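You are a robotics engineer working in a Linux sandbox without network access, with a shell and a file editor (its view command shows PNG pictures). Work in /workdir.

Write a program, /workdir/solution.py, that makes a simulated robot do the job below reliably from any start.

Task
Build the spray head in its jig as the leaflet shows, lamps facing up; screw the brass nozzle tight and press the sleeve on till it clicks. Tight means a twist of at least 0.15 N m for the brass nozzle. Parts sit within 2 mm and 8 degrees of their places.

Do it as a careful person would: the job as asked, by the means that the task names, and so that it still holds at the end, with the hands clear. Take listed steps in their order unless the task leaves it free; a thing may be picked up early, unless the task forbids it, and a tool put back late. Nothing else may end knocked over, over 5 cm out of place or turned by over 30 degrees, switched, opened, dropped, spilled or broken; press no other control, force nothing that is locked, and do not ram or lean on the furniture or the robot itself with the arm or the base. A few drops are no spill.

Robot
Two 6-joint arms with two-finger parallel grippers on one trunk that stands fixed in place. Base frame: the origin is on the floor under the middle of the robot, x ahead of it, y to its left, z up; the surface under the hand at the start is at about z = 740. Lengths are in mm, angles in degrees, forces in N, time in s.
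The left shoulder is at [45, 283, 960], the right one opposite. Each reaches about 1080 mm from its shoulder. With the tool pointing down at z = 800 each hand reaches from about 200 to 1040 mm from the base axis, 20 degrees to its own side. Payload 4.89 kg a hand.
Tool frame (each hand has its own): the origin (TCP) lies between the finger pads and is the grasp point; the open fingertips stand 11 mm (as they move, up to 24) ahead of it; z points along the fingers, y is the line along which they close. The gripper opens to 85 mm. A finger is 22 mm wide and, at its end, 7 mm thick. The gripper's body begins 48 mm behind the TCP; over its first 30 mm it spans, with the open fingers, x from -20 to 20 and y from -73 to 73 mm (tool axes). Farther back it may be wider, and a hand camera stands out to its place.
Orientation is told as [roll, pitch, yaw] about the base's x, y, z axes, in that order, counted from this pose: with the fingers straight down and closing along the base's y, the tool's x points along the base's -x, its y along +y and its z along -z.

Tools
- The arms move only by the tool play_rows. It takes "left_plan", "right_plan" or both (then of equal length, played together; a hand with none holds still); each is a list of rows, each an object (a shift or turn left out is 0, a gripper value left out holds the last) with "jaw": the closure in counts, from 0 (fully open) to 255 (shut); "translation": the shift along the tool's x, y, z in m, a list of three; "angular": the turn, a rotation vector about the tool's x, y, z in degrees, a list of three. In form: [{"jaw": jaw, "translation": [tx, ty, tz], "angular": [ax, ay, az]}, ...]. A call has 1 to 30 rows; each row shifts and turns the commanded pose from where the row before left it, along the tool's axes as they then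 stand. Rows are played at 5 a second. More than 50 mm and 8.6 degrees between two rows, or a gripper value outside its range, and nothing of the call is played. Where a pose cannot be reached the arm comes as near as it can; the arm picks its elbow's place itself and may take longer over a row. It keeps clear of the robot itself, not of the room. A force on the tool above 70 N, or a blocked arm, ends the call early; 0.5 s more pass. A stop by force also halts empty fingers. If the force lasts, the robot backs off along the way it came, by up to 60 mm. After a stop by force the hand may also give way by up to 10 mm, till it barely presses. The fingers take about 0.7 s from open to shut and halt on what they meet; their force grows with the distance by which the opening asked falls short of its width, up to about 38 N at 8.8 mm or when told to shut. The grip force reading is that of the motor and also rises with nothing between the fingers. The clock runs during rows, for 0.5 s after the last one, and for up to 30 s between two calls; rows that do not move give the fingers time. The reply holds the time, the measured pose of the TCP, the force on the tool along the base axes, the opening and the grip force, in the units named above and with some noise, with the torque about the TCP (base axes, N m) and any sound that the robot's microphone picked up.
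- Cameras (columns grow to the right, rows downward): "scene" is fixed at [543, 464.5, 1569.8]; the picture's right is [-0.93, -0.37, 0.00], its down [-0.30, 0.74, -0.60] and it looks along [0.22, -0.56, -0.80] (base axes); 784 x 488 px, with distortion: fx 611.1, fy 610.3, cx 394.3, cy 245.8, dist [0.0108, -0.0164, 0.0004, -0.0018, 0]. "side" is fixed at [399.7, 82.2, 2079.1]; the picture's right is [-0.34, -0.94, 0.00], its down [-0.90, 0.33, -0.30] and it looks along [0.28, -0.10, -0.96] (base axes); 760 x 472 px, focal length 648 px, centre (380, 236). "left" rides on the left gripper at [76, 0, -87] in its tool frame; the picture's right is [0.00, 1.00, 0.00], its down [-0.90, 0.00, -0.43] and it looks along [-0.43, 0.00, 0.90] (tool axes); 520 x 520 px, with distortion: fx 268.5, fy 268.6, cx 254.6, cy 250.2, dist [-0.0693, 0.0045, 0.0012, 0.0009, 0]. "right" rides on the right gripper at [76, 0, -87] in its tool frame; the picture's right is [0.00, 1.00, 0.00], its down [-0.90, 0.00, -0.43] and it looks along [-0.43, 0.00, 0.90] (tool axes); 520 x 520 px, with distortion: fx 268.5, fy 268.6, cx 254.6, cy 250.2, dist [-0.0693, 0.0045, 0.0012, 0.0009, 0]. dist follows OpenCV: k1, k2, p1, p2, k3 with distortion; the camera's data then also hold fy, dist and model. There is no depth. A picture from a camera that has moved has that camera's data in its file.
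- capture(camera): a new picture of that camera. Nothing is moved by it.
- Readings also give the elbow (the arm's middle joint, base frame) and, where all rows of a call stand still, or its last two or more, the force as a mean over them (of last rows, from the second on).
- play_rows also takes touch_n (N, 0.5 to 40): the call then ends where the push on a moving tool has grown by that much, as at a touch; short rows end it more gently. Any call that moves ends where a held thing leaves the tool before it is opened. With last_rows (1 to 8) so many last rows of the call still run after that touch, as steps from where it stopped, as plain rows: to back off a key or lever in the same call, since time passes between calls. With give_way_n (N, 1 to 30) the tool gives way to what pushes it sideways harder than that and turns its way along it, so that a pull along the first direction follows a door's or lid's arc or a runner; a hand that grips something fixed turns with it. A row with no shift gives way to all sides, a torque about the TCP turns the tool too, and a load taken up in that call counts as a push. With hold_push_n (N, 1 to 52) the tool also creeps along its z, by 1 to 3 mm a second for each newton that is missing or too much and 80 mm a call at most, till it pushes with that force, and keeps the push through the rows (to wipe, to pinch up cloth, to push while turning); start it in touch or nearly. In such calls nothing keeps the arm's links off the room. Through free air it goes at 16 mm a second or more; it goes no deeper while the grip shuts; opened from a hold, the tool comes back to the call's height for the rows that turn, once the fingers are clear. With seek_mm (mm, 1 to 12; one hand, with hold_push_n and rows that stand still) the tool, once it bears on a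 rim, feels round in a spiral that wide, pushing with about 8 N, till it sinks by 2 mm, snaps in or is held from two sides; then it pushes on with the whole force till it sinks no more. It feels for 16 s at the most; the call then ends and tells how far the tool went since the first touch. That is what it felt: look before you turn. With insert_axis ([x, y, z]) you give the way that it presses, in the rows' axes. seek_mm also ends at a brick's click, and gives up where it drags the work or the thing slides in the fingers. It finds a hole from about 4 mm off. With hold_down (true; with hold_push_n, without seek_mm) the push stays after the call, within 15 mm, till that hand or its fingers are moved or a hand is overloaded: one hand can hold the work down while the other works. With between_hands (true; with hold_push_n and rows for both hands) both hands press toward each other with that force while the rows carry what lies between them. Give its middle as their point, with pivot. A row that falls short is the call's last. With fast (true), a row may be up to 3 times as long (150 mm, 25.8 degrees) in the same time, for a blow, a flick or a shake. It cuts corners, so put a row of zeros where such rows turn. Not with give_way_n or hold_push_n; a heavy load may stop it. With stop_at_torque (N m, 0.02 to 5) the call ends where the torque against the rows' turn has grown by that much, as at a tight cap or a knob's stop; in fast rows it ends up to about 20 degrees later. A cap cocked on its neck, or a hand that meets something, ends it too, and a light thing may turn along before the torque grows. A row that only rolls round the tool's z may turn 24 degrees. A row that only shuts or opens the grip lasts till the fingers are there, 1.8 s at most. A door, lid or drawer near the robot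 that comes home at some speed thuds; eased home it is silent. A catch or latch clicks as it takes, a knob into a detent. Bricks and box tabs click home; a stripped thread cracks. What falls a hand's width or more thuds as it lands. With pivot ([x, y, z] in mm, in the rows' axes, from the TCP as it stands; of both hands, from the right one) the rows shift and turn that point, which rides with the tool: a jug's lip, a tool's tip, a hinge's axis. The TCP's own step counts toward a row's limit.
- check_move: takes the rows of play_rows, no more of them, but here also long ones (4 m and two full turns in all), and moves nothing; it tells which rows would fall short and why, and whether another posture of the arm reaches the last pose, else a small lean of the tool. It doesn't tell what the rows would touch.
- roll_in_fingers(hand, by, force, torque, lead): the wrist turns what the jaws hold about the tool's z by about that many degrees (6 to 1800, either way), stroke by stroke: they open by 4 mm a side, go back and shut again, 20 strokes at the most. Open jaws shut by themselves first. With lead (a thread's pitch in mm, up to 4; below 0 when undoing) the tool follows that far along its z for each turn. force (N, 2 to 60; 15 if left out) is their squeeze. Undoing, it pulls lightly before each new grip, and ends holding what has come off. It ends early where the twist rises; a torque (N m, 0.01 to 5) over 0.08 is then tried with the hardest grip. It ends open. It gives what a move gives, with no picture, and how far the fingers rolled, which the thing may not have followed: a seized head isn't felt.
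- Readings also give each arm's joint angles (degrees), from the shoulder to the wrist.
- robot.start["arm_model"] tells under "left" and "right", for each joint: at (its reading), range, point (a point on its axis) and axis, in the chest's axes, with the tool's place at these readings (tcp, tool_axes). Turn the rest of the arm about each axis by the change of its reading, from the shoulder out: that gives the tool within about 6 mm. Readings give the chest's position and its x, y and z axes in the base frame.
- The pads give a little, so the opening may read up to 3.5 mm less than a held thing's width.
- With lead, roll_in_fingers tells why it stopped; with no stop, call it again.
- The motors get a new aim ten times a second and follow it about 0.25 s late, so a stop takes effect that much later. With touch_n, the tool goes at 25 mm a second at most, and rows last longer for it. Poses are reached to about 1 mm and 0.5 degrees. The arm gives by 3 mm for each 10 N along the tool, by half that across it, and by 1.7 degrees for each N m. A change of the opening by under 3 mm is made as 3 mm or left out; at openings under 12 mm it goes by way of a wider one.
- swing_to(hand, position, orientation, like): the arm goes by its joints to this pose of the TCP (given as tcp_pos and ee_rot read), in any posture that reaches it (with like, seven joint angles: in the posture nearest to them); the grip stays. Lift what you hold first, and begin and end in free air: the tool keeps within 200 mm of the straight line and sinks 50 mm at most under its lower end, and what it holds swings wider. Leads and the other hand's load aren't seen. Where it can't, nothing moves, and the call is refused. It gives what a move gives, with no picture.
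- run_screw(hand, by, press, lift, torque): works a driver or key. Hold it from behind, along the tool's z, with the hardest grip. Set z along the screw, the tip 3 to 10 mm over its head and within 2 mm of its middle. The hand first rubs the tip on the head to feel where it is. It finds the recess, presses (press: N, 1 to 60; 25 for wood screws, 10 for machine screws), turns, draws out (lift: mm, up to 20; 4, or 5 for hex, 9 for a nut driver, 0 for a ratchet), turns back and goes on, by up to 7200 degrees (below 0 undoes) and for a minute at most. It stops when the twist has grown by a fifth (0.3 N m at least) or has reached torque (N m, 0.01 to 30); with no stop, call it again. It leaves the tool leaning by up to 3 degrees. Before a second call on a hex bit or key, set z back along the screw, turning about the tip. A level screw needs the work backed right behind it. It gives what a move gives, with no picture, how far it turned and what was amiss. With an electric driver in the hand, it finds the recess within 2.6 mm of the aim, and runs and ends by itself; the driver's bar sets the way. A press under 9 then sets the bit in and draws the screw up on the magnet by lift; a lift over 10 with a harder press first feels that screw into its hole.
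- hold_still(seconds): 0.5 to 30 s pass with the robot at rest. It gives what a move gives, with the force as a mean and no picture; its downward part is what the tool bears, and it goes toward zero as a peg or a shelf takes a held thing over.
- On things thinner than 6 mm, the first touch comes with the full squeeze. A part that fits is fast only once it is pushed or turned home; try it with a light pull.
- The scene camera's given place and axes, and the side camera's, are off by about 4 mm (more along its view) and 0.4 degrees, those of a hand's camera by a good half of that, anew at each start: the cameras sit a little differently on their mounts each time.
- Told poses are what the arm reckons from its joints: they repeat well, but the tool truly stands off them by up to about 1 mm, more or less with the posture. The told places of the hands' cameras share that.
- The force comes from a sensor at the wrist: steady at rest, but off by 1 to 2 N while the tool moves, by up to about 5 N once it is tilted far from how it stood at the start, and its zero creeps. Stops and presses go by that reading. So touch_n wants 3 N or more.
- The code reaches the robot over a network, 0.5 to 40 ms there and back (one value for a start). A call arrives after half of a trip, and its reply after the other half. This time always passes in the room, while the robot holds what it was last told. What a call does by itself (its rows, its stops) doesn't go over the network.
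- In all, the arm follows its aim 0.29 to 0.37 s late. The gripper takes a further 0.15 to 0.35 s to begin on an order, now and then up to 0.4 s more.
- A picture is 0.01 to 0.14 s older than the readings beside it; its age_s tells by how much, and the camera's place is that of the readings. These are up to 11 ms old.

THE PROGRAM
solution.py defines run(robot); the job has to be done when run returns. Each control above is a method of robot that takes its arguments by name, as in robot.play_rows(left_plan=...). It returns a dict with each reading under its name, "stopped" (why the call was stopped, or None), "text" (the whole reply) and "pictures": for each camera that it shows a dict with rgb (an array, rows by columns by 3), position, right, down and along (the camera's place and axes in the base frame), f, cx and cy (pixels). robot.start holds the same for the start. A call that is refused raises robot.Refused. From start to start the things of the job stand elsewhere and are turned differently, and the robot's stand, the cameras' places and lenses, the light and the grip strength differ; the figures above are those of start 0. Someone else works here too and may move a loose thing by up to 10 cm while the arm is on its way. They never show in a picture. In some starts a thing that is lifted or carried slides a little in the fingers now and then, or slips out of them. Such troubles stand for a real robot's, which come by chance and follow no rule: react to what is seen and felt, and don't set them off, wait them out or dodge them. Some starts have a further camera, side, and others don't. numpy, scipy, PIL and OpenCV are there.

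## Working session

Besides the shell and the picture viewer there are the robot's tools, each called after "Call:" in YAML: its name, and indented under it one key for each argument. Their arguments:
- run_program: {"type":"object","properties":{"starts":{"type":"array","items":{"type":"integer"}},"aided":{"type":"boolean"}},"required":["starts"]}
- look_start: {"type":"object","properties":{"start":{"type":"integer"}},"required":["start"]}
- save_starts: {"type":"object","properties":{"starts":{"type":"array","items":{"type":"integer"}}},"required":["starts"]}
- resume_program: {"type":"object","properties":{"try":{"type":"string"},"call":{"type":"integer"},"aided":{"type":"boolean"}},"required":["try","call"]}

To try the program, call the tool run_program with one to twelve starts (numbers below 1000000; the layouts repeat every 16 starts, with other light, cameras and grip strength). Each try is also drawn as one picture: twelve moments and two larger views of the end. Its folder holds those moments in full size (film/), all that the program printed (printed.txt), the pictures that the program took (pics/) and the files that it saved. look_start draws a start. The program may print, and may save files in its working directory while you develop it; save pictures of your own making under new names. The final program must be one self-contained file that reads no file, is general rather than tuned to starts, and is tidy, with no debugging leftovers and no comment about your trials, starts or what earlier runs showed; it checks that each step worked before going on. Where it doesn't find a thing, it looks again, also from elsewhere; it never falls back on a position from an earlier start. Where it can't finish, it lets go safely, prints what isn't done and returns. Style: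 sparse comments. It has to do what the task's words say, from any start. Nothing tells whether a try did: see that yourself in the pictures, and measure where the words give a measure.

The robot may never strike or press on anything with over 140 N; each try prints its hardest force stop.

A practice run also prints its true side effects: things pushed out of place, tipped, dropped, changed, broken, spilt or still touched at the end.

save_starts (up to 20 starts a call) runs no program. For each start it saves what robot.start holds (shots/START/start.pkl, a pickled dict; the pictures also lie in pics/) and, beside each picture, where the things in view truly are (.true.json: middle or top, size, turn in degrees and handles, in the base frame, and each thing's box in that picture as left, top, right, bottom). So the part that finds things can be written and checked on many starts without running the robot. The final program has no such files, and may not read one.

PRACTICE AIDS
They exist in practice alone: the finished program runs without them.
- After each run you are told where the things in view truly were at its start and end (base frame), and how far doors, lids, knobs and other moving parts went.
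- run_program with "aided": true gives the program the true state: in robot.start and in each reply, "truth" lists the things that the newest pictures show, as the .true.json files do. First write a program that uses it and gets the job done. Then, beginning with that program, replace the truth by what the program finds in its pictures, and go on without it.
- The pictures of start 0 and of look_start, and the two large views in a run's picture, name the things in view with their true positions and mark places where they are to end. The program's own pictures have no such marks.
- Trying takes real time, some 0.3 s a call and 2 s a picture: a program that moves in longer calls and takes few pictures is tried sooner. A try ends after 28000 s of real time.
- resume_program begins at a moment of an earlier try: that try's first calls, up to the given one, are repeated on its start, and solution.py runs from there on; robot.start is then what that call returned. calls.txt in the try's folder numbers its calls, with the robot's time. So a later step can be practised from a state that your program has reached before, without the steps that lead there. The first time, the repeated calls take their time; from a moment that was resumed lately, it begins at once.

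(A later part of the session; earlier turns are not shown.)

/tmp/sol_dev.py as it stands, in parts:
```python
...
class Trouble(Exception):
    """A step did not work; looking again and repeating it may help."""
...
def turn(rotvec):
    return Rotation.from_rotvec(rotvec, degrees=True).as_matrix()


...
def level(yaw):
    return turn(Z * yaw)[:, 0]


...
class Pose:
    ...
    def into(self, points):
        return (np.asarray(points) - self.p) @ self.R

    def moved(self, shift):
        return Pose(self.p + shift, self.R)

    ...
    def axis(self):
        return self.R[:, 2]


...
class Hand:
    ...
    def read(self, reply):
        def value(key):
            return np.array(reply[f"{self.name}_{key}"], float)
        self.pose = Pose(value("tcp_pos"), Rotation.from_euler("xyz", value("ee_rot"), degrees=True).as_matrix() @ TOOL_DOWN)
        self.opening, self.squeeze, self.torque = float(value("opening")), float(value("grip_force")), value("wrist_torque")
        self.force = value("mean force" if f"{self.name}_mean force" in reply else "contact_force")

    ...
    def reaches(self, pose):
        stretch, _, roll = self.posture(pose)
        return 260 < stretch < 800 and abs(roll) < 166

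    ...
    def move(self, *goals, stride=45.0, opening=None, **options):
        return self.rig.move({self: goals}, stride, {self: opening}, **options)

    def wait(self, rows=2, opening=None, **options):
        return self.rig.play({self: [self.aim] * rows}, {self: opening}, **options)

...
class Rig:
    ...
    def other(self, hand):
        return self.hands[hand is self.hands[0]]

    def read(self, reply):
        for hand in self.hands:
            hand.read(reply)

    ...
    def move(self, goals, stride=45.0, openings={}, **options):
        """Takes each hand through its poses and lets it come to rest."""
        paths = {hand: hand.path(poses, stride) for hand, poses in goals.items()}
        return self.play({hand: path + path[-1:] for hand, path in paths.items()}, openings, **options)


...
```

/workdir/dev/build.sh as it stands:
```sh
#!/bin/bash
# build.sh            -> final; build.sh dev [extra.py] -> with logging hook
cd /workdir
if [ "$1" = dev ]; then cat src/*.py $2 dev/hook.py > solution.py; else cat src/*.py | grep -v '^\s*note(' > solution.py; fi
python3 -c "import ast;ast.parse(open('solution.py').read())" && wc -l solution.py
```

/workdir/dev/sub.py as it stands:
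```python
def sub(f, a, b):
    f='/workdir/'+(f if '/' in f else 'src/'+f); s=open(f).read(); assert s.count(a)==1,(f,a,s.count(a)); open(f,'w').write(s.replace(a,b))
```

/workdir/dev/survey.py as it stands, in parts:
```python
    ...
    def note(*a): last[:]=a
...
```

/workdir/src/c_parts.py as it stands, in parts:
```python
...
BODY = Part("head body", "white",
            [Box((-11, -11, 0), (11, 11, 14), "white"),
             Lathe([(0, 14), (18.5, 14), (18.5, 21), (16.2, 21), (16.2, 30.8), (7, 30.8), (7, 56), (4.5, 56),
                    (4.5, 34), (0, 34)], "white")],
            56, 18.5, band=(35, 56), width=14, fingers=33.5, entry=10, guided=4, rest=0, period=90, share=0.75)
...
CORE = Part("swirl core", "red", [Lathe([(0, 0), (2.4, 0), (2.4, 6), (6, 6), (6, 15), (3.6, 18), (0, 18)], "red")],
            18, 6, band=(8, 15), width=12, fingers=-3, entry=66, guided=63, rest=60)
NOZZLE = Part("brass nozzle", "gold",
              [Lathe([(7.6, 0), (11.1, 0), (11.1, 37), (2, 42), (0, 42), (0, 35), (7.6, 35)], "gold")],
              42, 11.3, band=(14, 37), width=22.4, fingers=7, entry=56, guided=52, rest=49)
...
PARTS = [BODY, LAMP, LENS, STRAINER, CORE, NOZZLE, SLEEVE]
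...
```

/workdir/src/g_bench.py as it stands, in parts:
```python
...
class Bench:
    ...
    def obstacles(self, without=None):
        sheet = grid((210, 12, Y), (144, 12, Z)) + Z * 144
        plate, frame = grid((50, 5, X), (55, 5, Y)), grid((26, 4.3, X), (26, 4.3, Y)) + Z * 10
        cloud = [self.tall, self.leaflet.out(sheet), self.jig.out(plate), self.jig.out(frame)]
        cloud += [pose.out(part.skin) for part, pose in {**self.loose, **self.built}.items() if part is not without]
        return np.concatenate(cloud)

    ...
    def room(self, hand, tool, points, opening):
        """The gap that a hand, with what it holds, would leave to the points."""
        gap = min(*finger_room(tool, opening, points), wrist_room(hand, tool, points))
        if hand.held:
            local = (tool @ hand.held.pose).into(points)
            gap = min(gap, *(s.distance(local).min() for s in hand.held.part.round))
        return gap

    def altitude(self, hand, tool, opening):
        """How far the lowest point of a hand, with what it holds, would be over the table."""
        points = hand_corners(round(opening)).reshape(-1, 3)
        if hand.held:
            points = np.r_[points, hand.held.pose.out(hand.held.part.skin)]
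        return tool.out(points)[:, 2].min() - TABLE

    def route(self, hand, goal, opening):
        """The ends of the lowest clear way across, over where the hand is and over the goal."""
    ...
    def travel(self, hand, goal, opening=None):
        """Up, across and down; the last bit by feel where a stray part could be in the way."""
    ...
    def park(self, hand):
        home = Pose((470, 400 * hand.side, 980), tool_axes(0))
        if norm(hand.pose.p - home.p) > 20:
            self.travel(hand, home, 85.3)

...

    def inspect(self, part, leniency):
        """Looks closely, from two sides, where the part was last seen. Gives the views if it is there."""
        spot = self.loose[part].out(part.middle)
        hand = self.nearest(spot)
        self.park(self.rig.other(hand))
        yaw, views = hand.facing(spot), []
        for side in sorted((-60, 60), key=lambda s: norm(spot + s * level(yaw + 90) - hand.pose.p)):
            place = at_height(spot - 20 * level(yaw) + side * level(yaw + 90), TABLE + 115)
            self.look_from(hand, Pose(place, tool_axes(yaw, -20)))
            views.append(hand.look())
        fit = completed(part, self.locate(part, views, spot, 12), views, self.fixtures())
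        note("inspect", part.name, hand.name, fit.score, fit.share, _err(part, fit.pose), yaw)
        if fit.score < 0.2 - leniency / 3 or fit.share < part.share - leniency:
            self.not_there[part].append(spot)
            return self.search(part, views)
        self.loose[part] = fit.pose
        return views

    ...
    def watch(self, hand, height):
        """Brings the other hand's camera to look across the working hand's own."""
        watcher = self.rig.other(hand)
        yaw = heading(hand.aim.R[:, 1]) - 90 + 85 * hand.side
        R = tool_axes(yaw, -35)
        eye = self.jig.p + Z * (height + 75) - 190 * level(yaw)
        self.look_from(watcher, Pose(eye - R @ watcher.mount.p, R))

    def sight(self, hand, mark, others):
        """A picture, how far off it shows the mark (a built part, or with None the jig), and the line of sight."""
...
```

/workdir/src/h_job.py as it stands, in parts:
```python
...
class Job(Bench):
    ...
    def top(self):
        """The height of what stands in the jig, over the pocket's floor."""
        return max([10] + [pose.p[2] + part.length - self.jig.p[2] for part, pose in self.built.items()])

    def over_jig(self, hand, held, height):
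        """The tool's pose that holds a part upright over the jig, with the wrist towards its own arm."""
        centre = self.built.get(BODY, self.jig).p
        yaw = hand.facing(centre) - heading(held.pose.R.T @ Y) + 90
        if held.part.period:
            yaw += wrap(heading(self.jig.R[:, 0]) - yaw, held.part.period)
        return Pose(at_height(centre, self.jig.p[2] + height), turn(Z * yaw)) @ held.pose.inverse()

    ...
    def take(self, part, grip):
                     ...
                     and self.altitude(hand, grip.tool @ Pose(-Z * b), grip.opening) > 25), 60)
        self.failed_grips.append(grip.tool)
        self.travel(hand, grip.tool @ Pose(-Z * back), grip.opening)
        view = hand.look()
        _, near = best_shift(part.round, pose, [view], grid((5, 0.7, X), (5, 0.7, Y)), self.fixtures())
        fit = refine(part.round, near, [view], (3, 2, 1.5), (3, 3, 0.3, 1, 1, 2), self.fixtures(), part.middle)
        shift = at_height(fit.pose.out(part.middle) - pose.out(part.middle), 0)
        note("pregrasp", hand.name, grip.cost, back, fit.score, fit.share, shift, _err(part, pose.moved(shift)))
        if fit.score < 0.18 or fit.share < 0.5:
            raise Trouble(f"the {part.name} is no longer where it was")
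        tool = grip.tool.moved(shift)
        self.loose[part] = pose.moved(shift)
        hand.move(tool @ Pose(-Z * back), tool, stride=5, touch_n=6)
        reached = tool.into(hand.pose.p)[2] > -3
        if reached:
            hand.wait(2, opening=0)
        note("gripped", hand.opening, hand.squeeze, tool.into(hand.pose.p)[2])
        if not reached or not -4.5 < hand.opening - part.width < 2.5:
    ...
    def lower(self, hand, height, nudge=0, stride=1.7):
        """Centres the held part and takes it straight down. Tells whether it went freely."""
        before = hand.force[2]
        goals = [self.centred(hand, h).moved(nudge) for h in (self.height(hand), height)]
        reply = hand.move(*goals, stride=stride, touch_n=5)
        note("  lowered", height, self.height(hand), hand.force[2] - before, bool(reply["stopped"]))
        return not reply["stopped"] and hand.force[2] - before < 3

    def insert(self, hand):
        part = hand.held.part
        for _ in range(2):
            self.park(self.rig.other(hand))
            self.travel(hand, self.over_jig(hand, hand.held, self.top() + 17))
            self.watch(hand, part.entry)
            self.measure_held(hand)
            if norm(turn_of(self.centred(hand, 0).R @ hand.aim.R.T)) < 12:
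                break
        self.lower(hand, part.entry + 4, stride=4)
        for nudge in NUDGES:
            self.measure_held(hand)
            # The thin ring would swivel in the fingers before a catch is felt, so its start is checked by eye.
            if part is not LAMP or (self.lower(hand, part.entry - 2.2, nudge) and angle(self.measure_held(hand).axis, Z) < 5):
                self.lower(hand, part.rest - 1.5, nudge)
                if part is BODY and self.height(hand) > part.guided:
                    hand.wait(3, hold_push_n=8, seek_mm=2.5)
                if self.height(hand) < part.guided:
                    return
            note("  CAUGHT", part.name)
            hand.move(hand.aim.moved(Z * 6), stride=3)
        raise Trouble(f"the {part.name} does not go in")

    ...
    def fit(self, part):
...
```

View /tmp/b.png

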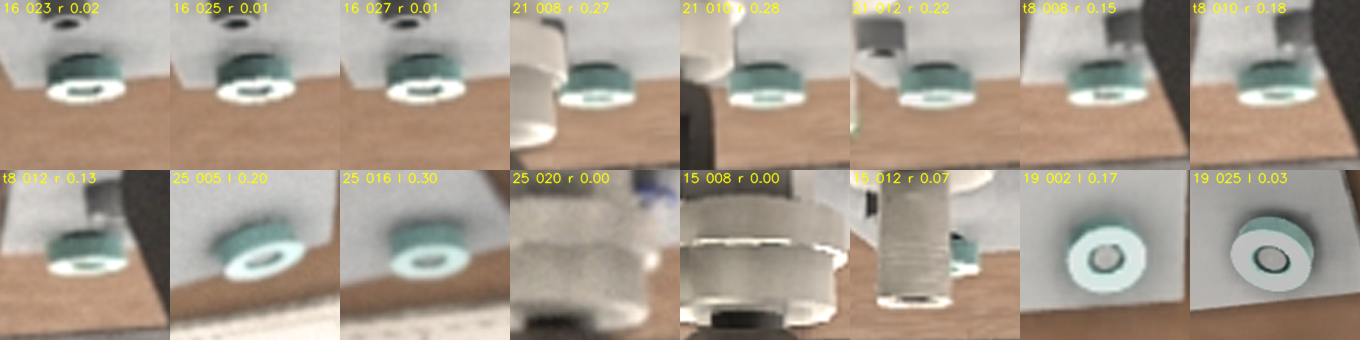

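```bash
cd /workdir && cat dev/hook.py; cat dev/resume.sh; cat dev/sum.py
```

```text
import pickle as _pk, time as _tm
np.set_printoptions(suppress=True, precision=2, linewidth=200)
_log = dict(views=[], notes=[])
_look = Hand.look
def _hooked(self):
    v = _look(self); o = self.rig.other(self); pic = _last_pic[0]
    v.index = len(_log['views'])
    _pk.dump(dict(name=self.name, pic={k: pic[k] for k in pic}, tool=(v.tool.p, v.tool.R), mount=(self.mount.p, self.mount.R), opening=self.opening,
                  other=(o.pose.p, o.pose.R, o.opening), truth=dict(_truth)), open('view%03d.pkl' % v.index, 'wb'))
    _log['views'].append(1)
    return v
Hand.look = _hooked
_last_pic = [None]; _truth = {}
class _Spy:
    def __init__(s, robot):
        s._r = robot; s.start = robot.start; s.Refused = robot.Refused; s._see(robot.start); s.n = 0; s.t = 0
        s.f = open('trace.txt', 'w')
    def _see(s, r):
        for t in r.get('truth') or []:
            if isinstance(t, dict): _truth[t['name']] = t
    def __getattr__(s, k):
        f = getattr(s._r, k)
        def g(**kw):
            _dump(s.n)
            r = f(**kw); s._see(r); s.n += 1; s.t = r.get('t', s.t)
            if k == 'capture':
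                _last_pic[0] = r['pictures'][kw['camera']]
                s.f.write('%d capture %s view%03d\n' % (s.n, kw['camera'], len(_log['views'])))
            elif k != 'check_move':
                hs = [h for h in ('left', 'right') if h + '_plan' in kw or kw.get('hand') == h]
                opts = {a: b for a, b in kw.items() if not a.endswith('_plan')}
                s.f.write('%d t%.1f %s %s %s' % (s.n, s.t, k, opts or '', ' | '.join('%s n%d %s %s F%s T%s o%s g%s' % (h[0], len(kw.get(h + '_plan', [])), r[h + '_tcp_pos'], r[h + '_ee_rot'], r[h + '_contact_force'], r[h + '_wrist_torque'], r[h + '_opening'], r[h + '_grip_force']) for h in hs)))
                known = ("left joints allow a turn about the tool's z of", "right joints allow a turn about the tool's z of", 'stopped', 'text', 't', 'pictures', 'truth', 'chest position', 'chest axes')
                extra = {a: b for a, b in r.items() if a not in known and not any(a == h + '_' + x for h in ('left', 'right') for x in ('tcp_pos', 'ee_rot', 'contact_force', 'wrist_torque', 'opening', 'grip_force', 'joint angles', 'elbow', 'mean force'))}
                s.f.write((' STOP ' + str(r['stopped']).split('; the commanded')[0].replace('the force on the tool changed by as much as was asked', 'touch') if r['stopped'] else '') + (' EXTRA ' + str(extra) if extra else '') + '\n')
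            s.f.flush()
            return r
        return g
_job = [None]; _states = {}
_init = Job.__init__
def _pr(p): return None if p is None else (p.p.tolist(), p.R.tolist())
def _dump(n):
    j = _job[0]
    if j is None or not hasattr(j, 'built'): return
    _states[n] = dict(jig=_pr(j.jig), leaflet=_pr(j.leaflet), loose={p.name: _pr(q) for p, q in j.loose.items()}, built={p.name: _pr(q) for p, q in j.built.items()},
                      hands=[dict(mount=_pr(h.mount), told=_pr(h.told_mount), shoulder=h.shoulder.tolist(), held=h.held and (h.held.part.name, _pr(h.held.pose))) for h in j.hands])
    _pk.dump(_states, open('states.pkl', 'wb'))
def _hinit(self, robot):
    _job[0] = self
    S = globals().get('_STATE')
    if not S: return _init(self, robot)
    reply = robot.hold_still(seconds=0.5); P = {p.name: p for p in PARTS}
    def _h(h, rig, name):
        d = S['hands'][name == 'right']; h.rig, h.name, h.side = rig, name, 1 if name == 'left' else -1
        h.shoulder = np.array(d['shoulder']); h.read(reply); h.aim, h.doubt = h.pose, 1.0
        h.mount, h.told_mount = Pose(*d['mount']), Pose(*d['told']); h.held = d['held'] and Held(P[d['held'][0]], Pose(*d['held'][1]))
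    Hand.__init__ = _h; _init(self, robot)
    self.jig, self.leaflet = Pose(*S['jig']), Pose(*S['leaflet'])
    self.loose = {P[k]: Pose(*v) for k, v in S['loose'].items()}; self.built = {P[k]: Pose(*v) for k, v in S['built'].items()}
Job.__init__ = _hinit
_spy = [None]
def note(*a):
    _spy[0].f.write('   # ' + ' '.join(str(np.round(x, 2)) if isinstance(x, (float, np.ndarray, np.floating)) else str(x) for x in a) + '\n'); _spy[0].f.flush()
def _err(part, pose):
    t = _truth.get(part.name); m = pose.out(part.middle)
    return 'at %s ax %s' % (np.round(m), np.round(pose.axis, 2)) + (' err %s' % np.round(m - t['centre'], 1) if t else '')
_run = run
def run(robot):
    _spy[0] = _Spy(robot)
    _run(_spy[0])
#!/bin/bash
# resume.sh run call [extra.py]: build a dev solution that starts from the job's state after that call
cd /workdir
cat src/*.py $3 dev/hook.py > solution.py
python3 -c "
import pickle; s=pickle.load(open('runs/$1/states.pkl','rb')); print('_STATE =', repr(s[min($2, max(s))]))" >> solution.py
python3 -c "import ast;ast.parse(open('solution.py').read())" && wc -l solution.py
import sys,glob,re
# sum.py prefix [pattern]: compact account of each run
for d in sorted(glob.glob('/workdir/runs/%s*'%sys.argv[1]), key=lambda s:int(s.split('start')[1])):
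    L=open(d+'/trace.txt').read().split('\n'); out=[]
    for l in L:
        if '# gripped' in l: pass
        m=re.search(r'# grip (\S+)',l)
        if m: out.append('|g'+m[1].split('.')[0])
        if 'CAUGHT' in l: out.append('C')
        if 'set down' in l: out.append('SETDOWN')
        if '# search' in l and out: out.append('S:'+l.split()[3][:4])
        m=re.search(r'on work (.*?) (0\.\d+) (\S+) \d+ \[\s*(\S+)\s+(\S+)\s+(\S+)\s*\]',l)
        if m: out.append('%s %s/%s z%.1f'%(m[1].split()[-1] if 'ring' not in m[1] else m[1][:4],m[2][1:],m[3].lstrip('0'),float(m[6])))
        if 'TROUBLE' in l: out.append('!!'+l.split('TROUBLE')[1])
        m=re.search(r"'fingers rolled': (\S+),",l)
        if m: out.append('roll'+m[1][:-2]+('T' if 'torque asked' in l else ''))
        m=re.search(r"'heard': '(.*?)'",l)
        if m: out.append('<'+m[1]+'>')
        if ' STOP ' in l and 'touch' not in l.split(' STOP ')[1] and 'torque asked' not in l: out.append('STOP['+l.split()[0]+':'+l.split(' STOP ')[1][:90]+']')
    print(d.split('/')[-1],' '.join(out))
```

```bash
cd /workdir && cat > dev/inject.py <<'E'


_insert = Job.insert
_dropped = set()
def _dropping(self, hand):
    part = hand.held.part
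    if part in _dropped or part.name not in _DROP:
        return _insert(self, hand)
    _dropped.add(part)
    rng = np.random.default_rng(int(abs(self.jig.p[0] * 1000 + self.jig.p[1] * 777)) + len(_dropped))
    self.park(self.rig.other(hand))
    up, over = self.route(hand, self.over_jig(hand, hand.held, self.top() + 17), hand.opening)
    path = hand.path([up, over], 8)
    at = path[int(rng.uniform(0.15, _FAR) * len(path))]
    tilt = Pose(at.p + Z * 25, turn(at.R[:, 1] * rng.uniform(-1, 1) * _TILT) @ at.R)
    if hand.reaches(tilt) and self.room(hand, tilt, self.obstacles(), 60) > 10 and self.altitude(hand, tilt, 60) > 20 and tilt.axis[2] < -0.4:
        at = tilt
    hand.move(up, at)
    held, hand.held = hand.held, None
    hand.wait(2, opening=part.width + 25)
    hand.wait(3, opening=0)
    hand.held = held
    note("INJECTED DROP", part.name, at.p)
    raise Trouble("a part slipped out of the fingers")
Job.insert = _dropping
_DROP = [p.name for p in PARTS]; _TILT = 40; _FAR = 0.85
E
dev/build.sh dev dev/inject.py
```

```text
1648 solution.py
```

Call:
run_program:
  starts: [21,33,38,44]
  aided: true

```text
start 21: the program ran to its end; ended at 2894 s after 733 calls; force stops 0; side effects: none; picture: runs/015_start21/film.png
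truly, at the start (base frame, mm): head body middle [827.0, 38.0, 768.0], turned 98.0 degrees; lamp ring middle [708.0, 206.0, 760.0], turned -95.0 degrees; lens ring middle [786.0, 278.0, 756.0], turned -95.0 degrees; strainer middle [847.0, 324.0, 752.0], turned 122.0 degrees; swirl core middle [580.0, 84.0, 749.0], turned -12.0 degrees; brass nozzle middle [608.0, -112.0, 751.0], turned 0.0 degrees; head sleeve middle [774.0, -216.0, 767.0], turned -96.0 degrees; kitting board middle [747.0, 241.0, 752.0], turned -95.0 degrees; kitting board middle [761.0, -143.0, 747.0], turned -106.0 degrees; leaflet middle [1007.0, 103.0, 873.0], turned -88.0 degrees
truly, at the end (base frame, mm): head body middle [733.0, 45.0, 780.0], turned 91.0 degrees; lamp ring middle [733.0, 45.0, 786.0], turned -44.0 degrees; lens ring middle [733.0, 45.0, 792.0], turned -45.0 degrees; strainer middle [733.0, 45.0, 805.0], turned -178.0 degrees; swirl core middle [734.0, 45.0, 821.0], turned -5.0 degrees; brass nozzle middle [733.0, 45.0, 818.0], turned -171.0 degrees; head sleeve middle [1120.0, -184.0, 759.0], turned 171.0 degrees; kitting board middle [747.0, 241.0, 752.0], turned -95.0 degrees
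Setback: a part slipped out of the fingers.
Setback: a part slipped out of the fingers.
Setback: a part slipped out of the fingers.
Setback: a part slipped out of the fingers.
Setback: a part slipped out of the fingers.
Setback: the strainer is no longer where it was.
Setback: the strainer is not seen in the fingers.
Setback: a part slipped out of the fingers.
Setback: a part slipped out of the fingers.
Setback: a part slipped out of the fingers.
Setback: a part slipped out of the fingers.
Setback: the fingers did not get hold of the head sleeve.
Setback: the fingers did not get hold of the head sleeve.
Setback: the fingers did not get hold of the head sleeve.
Setback: the head sleeve is no longer where it was.
Setback: the fingers did not get hold of the head sleeve.
Setback: the head sleeve is no longer where it was.
Setback: the head sleeve is no longer where it was.
Not done: fit the head sleeve; press the head sleeve on.

start 33: the program ran to its end; ended at 873 s after 353 calls; force stops 0; side effects: none; picture: runs/015_start33/film.png
truly, at the start (base frame, mm): head body middle [719.0, 101.0, 768.0], turned -167.0 degrees; lamp ring middle [783.0, 275.0, 760.0], turned -115.0 degrees; lens ring middle [881.0, 315.0, 756.0], turned -115.0 degrees; strainer middle [710.0, 289.0, 752.0], turned -88.0 degrees; swirl core middle [914.0, 127.0, 749.0], turned 108.0 degrees; brass nozzle middle [853.0, -160.0, 759.0], turned -82.0 degrees; head sleeve middle [682.0, 9.0, 759.0], turned 14.0 degrees; kitting board middle [832.0, 294.0, 752.0], turned -115.0 degrees; kitting board middle [837.0, -93.0, 747.0], turned -86.0 degrees
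truly, at the end (base frame, mm): head body middle [833.0, 95.0, 780.0], turned 0.0 degrees; lamp ring middle [833.0, 95.0, 786.0], turned 135.0 degrees; lens ring middle [833.0, 95.0, 792.0], turned -175.0 degrees; strainer middle [833.0, 95.0, 805.0], turned 14.0 degrees; swirl core middle [833.0, 95.0, 821.0], turned -9.0 degrees; brass nozzle middle [833.0, 95.0, 818.0], turned 113.0 degrees; head sleeve middle [833.0, 95.0, 800.0], turned -93.0 degrees; kitting board middle [832.0, 294.0, 752.0], turned -115.0 degrees
Setback: a part slipped out of the fingers.
Setback: a part slipped out of the fingers.
Setback: a part slipped out of the fingers.
Setback: a part slipped out of the fingers.
Setback: a part slipped out of the fingers.
Setback: a part slipped out of the fingers.
Setback: a part slipped out of the fingers.
The spray head is built.

start 38: the program ran to its end; ended at 897 s after 358 calls; force stops 0; side effects: none; picture: runs/015_start38/film.png
truly, at the start (base frame, mm): head body middle [829.0, -26.0, 768.0], turned 25.0 degrees; lamp ring middle [711.0, 58.0, 760.0], turned -90.0 degrees; lens ring middle [784.0, 136.0, 756.0], turned -90.0 degrees; strainer middle [677.0, -49.0, 752.0], turned 77.0 degrees; swirl core middle [676.0, -227.0, 749.0], turned 10.0 degrees; brass nozzle middle [669.0, -129.0, 751.0], turned -137.0 degrees; head sleeve middle [810.0, -421.0, 759.0], turned -111.0 degrees; kitting board middle [783.0, -280.0, 747.0], turned -90.0 degrees; kitting board middle [748.0, 96.0, 752.0], turned -90.0 degrees; leaflet middle [990.0, -220.0, 873.0], turned -95.0 degrees
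truly, at the end (base frame, mm): head body middle [783.0, -105.0, 780.0], turned 91.0 degrees; lamp ring middle [783.0, -104.0, 786.0], turned -44.0 degrees; lens ring middle [783.0, -105.0, 792.0], turned 55.0 degrees; strainer middle [783.0, -105.0, 805.0], turned 86.0 degrees; swirl core middle [783.0, -104.0, 821.0], turned -9.0 degrees; brass nozzle middle [783.0, -105.0, 818.0], turned 10.0 degrees; head sleeve middle [783.0, -105.0, 800.0], turned -18.0 degrees; kitting board middle [783.0, -280.0, 747.0], turned -90.0 degrees
Setback: a part slipped out of the fingers.
Setback: a part slipped out of the fingers.
Setback: a part slipped out of the fingers.
Setback: a part slipped out of the fingers.
Setback: a part slipped out of the fingers.
Setback: a part slipped out of the fingers.
Setback: a part slipped out of the fingers.
The spray head is built.

start 44: the program ran to its end; ended at 830 s after 356 calls; force stops 0; side effects: none; picture: runs/015_start44/film.png
truly, at the start (base frame, mm): head body middle [415.0, 47.0, 768.0], turned 143.0 degrees; lamp ring middle [655.0, 134.0, 760.0], turned -89.0 degrees; lens ring middle [725.0, 213.0, 756.0], turned -89.0 degrees; strainer middle [542.0, -58.0, 752.0], turned 159.0 degrees; swirl core middle [803.0, 24.0, 749.0], turned -172.0 degrees; brass nozzle middle [581.0, -123.0, 751.0], turned -178.0 degrees; head sleeve middle [647.0, -322.0, 759.0], turned -102.0 degrees; kitting board middle [690.0, 172.0, 752.0], turned -89.0 degrees; kitting board middle [683.0, -180.0, 747.0], turned -90.0 degrees
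truly, at the end (base frame, mm): head body middle [683.0, -5.0, 780.0], turned -1.0 degrees; lamp ring middle [683.0, -4.0, 786.0], turned -136.0 degrees; lens ring middle [683.0, -5.0, 792.0], turned -32.0 degrees; strainer middle [683.0, -5.0, 805.0], turned -178.0 degrees; brass nozzle middle [683.0, -5.0, 818.0], turned -85.0 degrees; head sleeve middle [683.0, -5.0, 800.0], turned 11.0 degrees; kitting board middle [683.0, -180.0, 747.0], turned -90.0 degrees; kitting board middle [690.0, 172.0, 752.0], turned -89.0 degrees
Setback: a part slipped out of the fingers.
Setback: a part slipped out of the fingers.
Setback: a part slipped out of the fingers.
Setback: a part slipped out of the fingers.
Setback: a part slipped out of the fingers.
Setback: a part slipped out of the fingers.
Setback: a part slipped out of the fingers.
The spray head is built.
```

```bash
cd /workdir && python3 dev/sum.py 015 | sed -e 's/!! a part slipped out of the fingers/DROP/g' -e 's/<thud>//g' | cut -c1-1100; for s in 33 38 44; do grep "inspect" runs/015_start$s/trace.txt | awk 'NR>0' | sed -e 's/   # inspect //' -e 's/err.*//' | awk '{printf "%s; ", $0}' | sed -e 's/  */ /g' | cut -c1-1300; echo; done
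```

```text
015_start21 |g1 DROP S:body |gNone SETDOWN |g7 body .42/.93 z0.1 |g5  DROP S:ring |gNone SETDOWN |g5 lamp .42/.81 z32.1 |g3 DROP S:ring |gNone SETDOWN STOP[151:stopped in row 7 (left hand): the held thing left the tool EXTRA {'stopped in row 7 (left ] DROP S:ring S:[(0. S:core S:nozz S:slee |g3 lens .5/.97 z35.7 |g3  DROP |g4 !! the strainer is no longer where it was S:[(0. S:core S:nozz S:slee |g4 !! the strainer is not seen in the fingers SETDOWN |g6 STOP[243:stopped in row 7 (left hand): the held thing left the tool EXTRA {'stopped in row 7 (left ] DROP S:[(0. |g3 strainer .43/.86 z40.6 |g3  DROP |g3 core .49/1.0 z59.5 |g2 DROP S:nozz |g6 nozzle .41/.95 z49.9 roll1050 roll45T nozzle .38/.85 z44.7 |g2  DROP S:slee S:slee S:slee S:slee S:slee |g44 !! the fingers did not get hold of the head sleeve S:slee S:slee S:slee |g44 !! the fingers did not get hold of the head sleeve S:slee S:slee S:slee S:slee S:slee S:slee S:slee S:slee S:slee S:slee |g48 !! the fingers did not get hold of the head sleeve S:slee S:slee S:slee S:slee S:slee S:slee S:slee S:slee S:slee S:slee |g47 !! the head 
015_start33 |g14 DROP S:body |g34 SETDOWN |g11 body .43/.88 z-0.4 |g5 DROP |g9 lamp .39/.75 z31.7 |g3 DROP S:ring |g11 lens .6/.98 z35.9 |g3  DROP |g6 strainer .52/.98 z40.6 |g5  DROP S:core |g16 core .49/1.0 z59.8 |g6 DROP S:nozz |g15 nozzle .47/.94 z49.3 roll1050 roll60T nozzle .38/.82 z44.8 |g3  DROP S:slee |g3 C sleeve .42/.86 z23.4 <snap>
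015_start38 |g2 DROP S:body |g21 body .44/.87 z0.0 |g5  DROP |g8 lamp .49/.88 z32.2 |g3 DROP S:ring |g4 lens .52/.99 z35.6 |g3  DROP |g3 strainer .45/.98 z40.5 |g4  DROP S:core |g40 SETDOWN |gNone SETDOWN |g5 core .56/1.0 z59.4 |g4  DROP |g18 nozzle .52/.96 z49.0 roll1050 roll38T nozzle .38/.86 z44.5 S:slee |g20  DROP S:slee S:slee |g44 SETDOWN |g2 sleeve .37/.87 z23.0 <snap>
015_start44 |g2 DROP S:body |gNone SETDOWN |g4 body .47/.91 z-0.1 |g5 DROP S:ring |gNone SETDOWN |g5 lamp .36/.67 z30.8 |g3 DROP |g7 lens .52/.98 z35.8 |g3  DROP |g3 strainer .43/1.0 z40.9 |g3 DROP S:core |gNone SETDOWN |g4 core .49/1.0 z59.9 |g2  DROP S:nozz |g2 nozzle .41/.95 z49.5 roll1050 roll55T nozzle .39/.93 z44.8 |g1  DROP S:slee S:slee |g1 sleeve .41/.87 z23.7 <snap>
head body left 0.27 0.46 at [717. 105. 771.] ax [-0.02 0.02 1. ] ; head body left 0.56 0.94 at [709. 195. 757.] ax [-0.13 0.93 -0.35] ; head body left 0.1 0.33 at [798. 129. 756.] ax [-0.32 -0.95 -0.01] ; head body left 0.43 0.95 at [781. -2. 760.] ax [ 0.13 0.88 -0.45] ; head body left 0.55 0.94 at [557. 129. 757.] ax [-0.37 -0.88 -0.3 ] ; lamp ring left 0.41 0.83 at [783. 274. 761.] ax [0.02 0.01 1. ] ; lamp ring left 0.48 0.88 at [811. 217. 750.] ax [-0.17 -0.39 0.91] ; lens ring left 0.52 0.88 at [881. 315. 757.] ax [-0.02 0. 1. ] ; lens ring left 0.06 0.23 at [854. 148. 777.] ax [-0.44 0.88 -0.2 ] ; lens ring left 0.42 0.86 at [881. 169. 758.] ax [ 0.47 0.88 -0.05] ; strainer left 0.34 0.8 at [710. 289. 754.] ax [-0.03 -0.01 1. ] ; strainer left 0.31 0.9 at [747. 204. 748.] ax [-0.84 -0.53 0.14] ; swirl core left 0.47 1.0 at [913. 127. 751.] ax [-0.05 0.01 1. ] ; swirl core left 0.04 0.5 at [880. 129. 749.] ax [-0.46 0.87 0.18] ; swirl core left 0.4 0.91 at [910. 43. 747.] ax [-0.71 -0.7 -0.1 ] ; brass nozzle right 0.35 0.84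 at [ 848. -155. 760.] ax [-0.1 0.99 -0.03] ; brass nozzle left 0.18 0.54 at [855. 0. 766.] ax [-0.18 -0.03 0.98] ; brass nozzle left 0.26 0.82 at [868. 2. 751.] ax [-1. -0.01 -0.04] ; head sleeve left 0.63 0.97 at [682. 9. 759.] ax [-0.16 0.99 0.01] ; he

head body right 0.56 0.93 at [829. -26. 768.] ax [-0.01 -0. 1. ] ; head body right 0.1 0.22 at [804. -60. 759.] ax [ 0.02 0.99 -0.12] ; head body left 0.46 0.94 at [750. 17. 757.] ax [ 0.12 0.99 -0.1 ] ; lamp ring left 0.43 0.85 at [712. 58. 760.] ax [ 0.02 -0. 1. ] ; lamp ring right 0.52 0.9 at [745. -25. 742.] ax [0.01 0. 1. ] ; lens ring left 0.55 0.9 at [784. 136. 756.] ax [-0.01 0.01 1. ] ; lens ring right 0.12 0.22 at [768. -31. 774.] ax [0.43 0.87 0.22] ; lens ring right 0.66 0.97 at [783. -7. 745.] ax [-0.01 -0.01 1. ] ; strainer right 0.4 0.93 at [676. -49. 753.] ax [-0.02 -0.01 1. ] ; strainer right 0.37 0.88 at [721. -64. 753.] ax [-0.01 -0.01 1. ] ; swirl core right 0.5 1.0 at [ 675. -227. 750.] ax [-0.03 0.03 1. ] ; swirl core right 0.05 0.67 at [ 745. -124. 748.] ax [-0.06 0.98 0.21] ; swirl core right 0.47 0.98 at [ 791. -170. 746.] ax [-0.02 -0.05 1. ] ; swirl core right 0.46 0.97 at [ 549. -134. 749.] ax [ 0.06 0.01 -1. ] ; swirl core right 0.43 0.85 at [ 551. -138. 747.] ax [-0.29 0.96 0.01] ; brass nozzle right 0.34 0.93 at [ 669. -129. 752.] ax [-0.89 0.45 0. ] ; brass nozzle right 0.36 0.86 at [ 718. -124. 752.] ax [0.11 0.99 0.01] ; head sleeve right 0.41 0.7 at [ 808. -421. 761.] ax [ 0.97 -0.24 -0.1 ] ; head sleeve right 0.56 0.98 at [ 809. -420. 759.] ax 

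head body left 0.51 0.94 at [413. 48. 769.] ax [-0.01 0. 1. ] ; head body left 0.12 0.33 at [630. -7. 760.] ax [0.06 0.98 0.21] ; head body right 0.6 0.97 at [562. -3. 757.] ax [-0.75 -0.57 -0.34] ; head body right 0.54 0.95 at [ 491. -176. 757.] ax [ 0.32 -0.88 -0.35] ; lamp ring left 0.42 0.82 at [653. 134. 761.] ax [ 0.02 -0.01 1. ] ; lamp ring left 0.08 0.22 at [648. 113. 769.] ax [-0.3 0.23 -0.92] ; lamp ring left 0.4 0.9 at [654. 93. 749.] ax [-0.02 0.42 -0.91] ; lamp ring left 0.5 0.92 at [507. 115. 743.] ax [ 0.02 -0.01 1. ] ; lens ring left 0.42 0.9 at [724. 214. 757.] ax [-0.01 -0. 1. ] ; lens ring left 0.58 0.95 at [698. 80. 745.] ax [-0. -0. 1.] ; strainer right 0.4 0.91 at [540. -58. 754.] ax [-0.02 -0.01 1. ] ; strainer right 0.4 0.86 at [609. -29. 753.] ax [-0.02 -0.01 1. ] ; swirl core left 0.48 1.0 at [802. 25. 751.] ax [-0.04 0.01 1. ] ; swirl core left 0.12 0.26 at [734. 20. 766.] ax [0.68 0.72 0.16] ; swirl core left 0.4 0.91 at [756. 26. 747.] ax [-0.91 -0.41 0.07] ; swirl core right 0.39 0.93 at [ 489. -175. 747.] ax [ 0.21 -0.98 0.01] ; brass nozzle right 0.37 0.89 at [ 579. -123. 753.] ax [-0.41 0.91 -0. ] ; brass nozzle right 0.03 0.09 at [ 566. -139. 757.] ax [0.93 0.23 0.29] ; brass nozzle right 0.37 0.94 at [ 539. -168. 752.] ax [-0.13 0.99 0.01] ; hea
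```

```bash
cd /workdir && grep "#" runs/015_start21/trace.txt | grep -v "sight\|lamps\|lowered" | awk '/INJECTED DROP strainer/{p=1} p' | grep -v "search \(lamp\|lens\|head body\)" | sed -e 's/  */ /g' | cut -c1-150 | head -90
```

```text
 # INJECTED DROP strainer [816.48 250.25 873.41]
 # TROUBLE a part slipped out of the fingers
 # inspect strainer left 0.21 0.64 at [811. 235. 754.] ax [ 0.13 -0.97 0.2 ] err [-2.7 0.4 0.3] -2.65
 # grip 4.62
 # pregrasp left 4.62 35 0.17 0.55 [0.52 0.03 0. ] at [812. 235. 754.] ax [ 0.13 -0.97 0.2 ] err [-2.2 0.5 0.3]
 # TROUBLE the strainer is no longer where it was
 # search strainer [(0.28, 0.67)] at [812. 234. 756.] ax [-0.08 -0.98 0.16] err [-1.6 -1.2 1.5]
 # search swirl core [(0.36, 0.81)] at [580. 83. 751.] ax [-0.05 -0.03 1. ] err [ 0.3 -0.6 1.6]
 # search brass nozzle [(0.38, 0.83)] at [ 607. -113. 754.] ax [ 0.36 -0.93 -0.02] err [-1.2 -1. 3.5]
 # search head sleeve [(0.43, 0.9)] at [ 774. -215. 768.] ax [0.09 1. 0.03] err [0.5 0.6 1.3]
 # inspect strainer left 0.29 0.67 at [812. 220. 758.] ax [ 0.14 0.96 -0.23] err [ -2.4 -14.8 3.7] -3.94
 # grip 4.39
 # pregrasp left 4.39 35 0.24 0.59 [0.46 0.64 0. ] at [812. 221. 758.] ax [ 0.14 0.96 -0.23] err [ -1.9 -14.2 3.7]
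 # gripped 12.4 34.9 -0.33
 # held 0.15 0.33 102 off [-0.89 0.71 -1.43] [ 1.17 6.4 -0.03] rel [-0.8 1.47 71.55] [ 0.11 -0.02]
 # TROUBLE the strainer is not seen in the fingers
 # set down strainer 45.14 -44.86 [542. 174. 740.]
 # inspect strainer left 0.29 0.87 at [565. 184. 746.] ax [-0.86 -0.49 0.14] err [0. 0.1 0.1] -12.66
 # grip 6.3
 # pregrasp left 6.3 35 0.27 0.76 [0.36 0.96 0. ] at [565. 185. 746.] ax [-0.86 -0.49 0.14] err [0.4 1.1 0.1]
 # gripped 12.4 35.2 0.18
 # TROUBLE a part slipped out of the fingers
 # inspect strainer left 0.03 0.07 at [619. 164. 761.] ax [0.88 0.39 0.25] err [-24.1 -19.4 15.3] -13.52
 # search strainer [(0.26, 0.8)] at [643. 183. 747.] ax [ 0.9 -0.4 0.19] err [-0.4 -0. 0.6]
 # inspect strainer left 0.26 0.84 at [642. 183. 747.] ax [ 0.9 -0.38 0.21] err [-0.8 0.2 0.9] -9.84
 # grip 3.23
 # pregrasp left 3.23 35 0.28 0.76 [0.78 0.43 0. ] at [643. 184. 747.] ax [ 0.9 -0.38 0.21] err [-0. 0.7 0.9]
 # gripped 11.6 34.8 0.18
 # held 0.42 0.98 87 off [-0.95 -0.04 -0.24] [0.17 8.19 6.74] rel [-1.4 0.07 73.21] [0.14 0. ]
 # held 0.38 0.87 83 off [0.12 0.05 0.31] [-0.14 -2.05 6.21] rel [ 0.06 -0.18 60.3 ] [-0.03 -0. ]
 # on work strainer 0.43 0.86 64 [-0.09 0.24 40.57] [-0. 0.] [793.0, 818.0] 0 -179.0
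 # inspect swirl core left 0.48 0.99 at [579. 84. 750.] ax [-0.08 0.02 1. ] err [-0.8 0. 1.1] -20.41
 # grip 3.61
 # pregrasp left 3.61 35 0.41 1.0 [0.25 0.27 0. ] at [579. 84. 750.] ax [-0.08 0.02 1. ] err [-0.6 0.3 1.1]
 # gripped 11.6 35.0 0.35
 # INJECTED DROP swirl core [614.4 74.93 866.12]
 # TROUBLE a part slipped out of the fingers
 # inspect swirl core left 0.49 1.0 at [621. 74. 750.] ax [-0.08 0.02 1. ] err [-0.5 0.1 0.7] -19.96
 # grip 3.54
 # pregrasp left 3.54 35 0.4 1.0 [0.12 0.1 0. ] at [622. 74. 750.] ax [-0.08 0.02 1. ] err [-0.4 0.2 0.7]
 # gripped 12.1 35.5 -0.37
 # held 0.46 1.0 43 off [-0.1 0.56 0.14] [-1.35 1.62 -0.55] rel [ 0.34 0.42 83.32] [0.03 0.03]
 # held 0.45 1.0 42 off [-0.17 0.34 -0.23] [ 1.21 0.87 -0.01] rel [ 0.13 -0.14 70.34] [ 0.02 -0.02]
 # on work swirl core 0.49 1.0 47 [ 0.35 0.48 59.52] [0. 0.] [812.0, 830.0] 0 -5.0
 # inspect brass nozzle right 0.36 0.93 at [ 608. -112. 752.] ax [ 0.35 -0.94 -0. ] err [-0.4 -0.4 1.3] 16.97
 # grip 2.66
 # pregrasp right 2.66 35 0.34 0.91 [ 1.79 -1.4 0. ] at [ 609. -114. 752.] ax [ 0.35 -0.94 -0. ] err [ 1.3 -1.8 1.3]
 # gripped 22.8 34.5 -0.03
 # INJECTED DROP brass nozzle [635.55 -93.74 861.14]
 # TROUBLE a part slipped out of the fingers
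 # inspect brass nozzle right 0.05 0.09 at [650. -98. 757.] ax [-0.55 0.75 -0.37] err [-32.4 24.3 0.5] 18.84
 # search brass nozzle [(0.43, 0.95)] at [ 682. -122. 757.] ax [-0.82 0.46 -0.34] err [-0.1 0.2 0.9]
 # inspect brass nozzle right 0.35 0.89 at [ 682. -122. 757.] ax [-0.82 0.46 -0.33] err [-0.2 0.3 1.1] 14.42
 # grip 6.49
 # pregrasp right 6.49 45 0.43 0.9 [-1.85 -1.35 0. ] at [ 680. -123. 757.] ax [-0.82 0.46 -0.33] err [-2. -1. 1.1]
 # gripped 22.8 34.3 -0.35
 # held 0.39 0.86 99 off [ 2.67 2.64 -0.71] [0.66 0.23 1.88] rel [ 2.16 1.38 94.56] [ 0. -0.01]
 # held 0.33 0.81 119 off [-1.18 -0.96 -0.01] [-0.83 0.95 3.37] rel [-1.18 -0.85 60.11] [0.02 0.01]
 # on work brass nozzle 0.41 0.95 173 [ 0.2 0.46 49.86] [-0.02 0. ] [801.0, 843.0] 0 -155.0
 # on work brass nozzle 0.38 0.85 171 [ 0.01 0.85 44.7 ] [-0. 0.] [797.0, 839.0] 0 -171.0
 # inspect head sleeve right 0.5 0.99 at [ 771. -215. 768.] ax [ 0.12 0.99 -0.02] err [-0.4 -0.1 1.5] 5.59
 # grip 2.27
 # pregrasp right 2.27 35 0.46 0.91 [-1.36 -0.02 0. ] at [ 769. -215. 768.] ax [ 0.12 0.99 -0.02] err [-1.8 -0.1 1.5]
 # gripped 36.7 34.9 -0.73
 # INJECTED DROP head sleeve [735.58 -22.64 926.25]
 # TROUBLE a part slipped out of the fingers
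 # inspect head sleeve right 0.1 0.18 at [730. -19. 786.] ax [ 0.15 0.97 -0.18] err [-390.5 165.1 26.9] 20.13
 # search head sleeve [(0.3, 0.61), (0.36, 0.64)] at [760. 63. 750.] ax [ 0.13 0.98 -0.16] err [-360.2 247. -9.1]
 # inspect head sleeve left 0.29 0.68 at [757. 66. 754.] ax [ 0.04 1. -0.08] err [-363.2 250.4 -4.7] -17.2
 # search head sleeve [(0.24, 0.62), (0.29, 0.65)] at [758. 67. 753.] ax [ 0.03 1. -0.06] err [-362.5 250.9 -5.6]
 # inspect head sleeve left 0.34 0.7 at [756. 67. 754.] ax [ 0.04 1. -0.06] err [-363.6 251.1 -4.7] -16.98
 # search head sleeve [(0.3, 0.62), (0.32, 0.7), (0.45, 0.79)] at [762. 20. 747.] ax [-0.04 1. 0.06] err [-357.9 204.4 -12.2]
 # search head sleeve [(0.46, 0.73), (0.29, 0.62), (0.3, 0.67)] at [733. 44. 762.] ax [-0.02 -0.02 1. ] err [-387.4 227.8 2.8]
 # inspect head sleeve left 0.38 0.7 at [732. 44. 760.] ax [-0.01 0.02 1. ] err [-387.7 228.5 1.4] -19.21
 # search head sleeve [(0.34, 0.7), (0.36, 0.64)] at [732. 45. 760.] ax [-0.01 0.02 1. ] err [-387.7 228.6 1.3]
 # inspect head sleeve left 0.39 0.75 at [733. 45. 760.] ax [-0.01 0.01 1. ] err [-387.4 229. 1. ] -19.16
 # grip 44.71
 # move grip 33.99
 # pregrasp left 33.99 35 0.36 0.71 [ 0.36 -0.13 0. ] at [733. 45. 760.] ax [-0.01 0.01 1. ] err [-387. 228.8 1. ]
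 # gripped 52.0 34.7 0.13
 # TROUBLE the fingers did not get hold of the head sleeve
 # search head sleeve [(0.43, 0.73), (0.3, 0.69), (0.28, 0.59), (0.28, 0.65), (0.35, 0.61)] at [754. 32. 783.] ax [1. 0.04 0.08] err [-366. 215.7 23.7
 # inspect head sleeve left 0.24 0.52 at [746. 23. 766.] ax [-0.28 0.9 0.32] err [-374.3 206.8 6.8] -19.52
 # search head sleeve [(0.35, 0.61), (0.14, 0.61), (0.33, 0.74)] at [693. 194. 764.] ax [0.03 0.98 0.21] err [-426.5 377.6 5.3]
 # inspect head sleeve left 0.15 0.39 at [683. 197. 763.] ax [-0.04 0.98 0.2 ] err [-437.3 380.7 3.9] -8.18
 # search head sleeve [(0.26, 0.67), (0.27, 0.65), (0.3, 0.78), (0.38, 0.75), (0.25, 0.77)] at [731. 44. 760.] ax [0.01 0.03 1. ] err [-388.6 228.4 1.
 # inspect head sleeve left 0.36 0.77 at [732. 45. 760.] ax [0.01 0.01 1. ] err [-388. 228.8 0.9] -19.2
 # grip 44.3
 # move grip 36.4
 # pregrasp left 44.3 35 0.19 0.61 [ 0.39 -0.49 0. ] at [732. 44. 760.] ax [0.01 0.01 1. ] err [-387.6 228.3 0.9]
```

```bash
cd /workdir && cat > /tmp/e.py <<'E'
exec(open('/workdir/dev/sub.py').read())
sub('g_bench.py','''        if fit.score < 0.2 - leniency / 3 or fit.share < part.share - leniency:
''','''        if fit.score < 0.2 - leniency / 3 or fit.share < part.share - leniency or self.sunk(part, fit.pose):
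''')
sub('g_bench.py','''    def inspect(self, part, leniency):''','''    def sunk(self, part, pose):
        """Whether a part at this pose would reach into the table or the jig."""
        local = self.jig.into(pose.out(part.skin))
        out = np.abs(local[:, :2]).max(1)
        floor = np.select([(out < 13) & (part is BODY), out < 24, out < 47], [0, 10, 0], -12)
        return (local[:, 2] < floor - 5).any()

    def inspect(self, part, leniency):''')
sub('h_job.py','''        if fit.score < 0.18 or fit.share < 0.5:
            raise Trouble(f"the {part.name} is no longer where it was")''','''        if fit.score < 0.13 or fit.share < 0.72 * part.share:
            raise Trouble(f"the {part.name} is no longer where it was")''')
sub('h_job.py','''        self.lower(hand, part.entry + 4, stride=4)
''','''        if part is NOZZLE:
            self.sight(hand, CORE, [(part.shapes, hand.pose @ hand.held.pose)])
        self.lower(hand, part.entry + 4, stride=4)
''')
E
python3 /tmp/e.py; cat > dev/inject2.py <<'E'


_insert = Job.insert
_dropped = set()
def _dropping(self, hand):
    part = hand.held.part
    if part in _dropped:
        return _insert(self, hand)
    _dropped.add(part)
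    rng = np.random.default_rng(int(abs(self.jig.p[0] * 1000 + self.jig.p[1] * 777)) + len(_dropped))
    self.park(self.rig.other(hand))
    at = self.over_jig(hand, hand.held, self.top() + 17).moved(level(rng.uniform(0, 360)) * rng.choice([1.5, 3, 6, 12]))
    self.travel(hand, at)
    if rng.uniform() < 0.5: self.watch(hand, part.entry)
    held, hand.held = hand.held, None
    hand.wait(2, opening=part.width + 14)
    hand.wait(3, opening=0)
    hand.held = held
    note("INJECTED DROP", part.name, (at @ held.pose).p - self.jig.p)
    raise Trouble("a part slipped out of the fingers")
Job.insert = _dropping
E
dev/build.sh dev dev/inject2.py
```

```text
1652 solution.py
```

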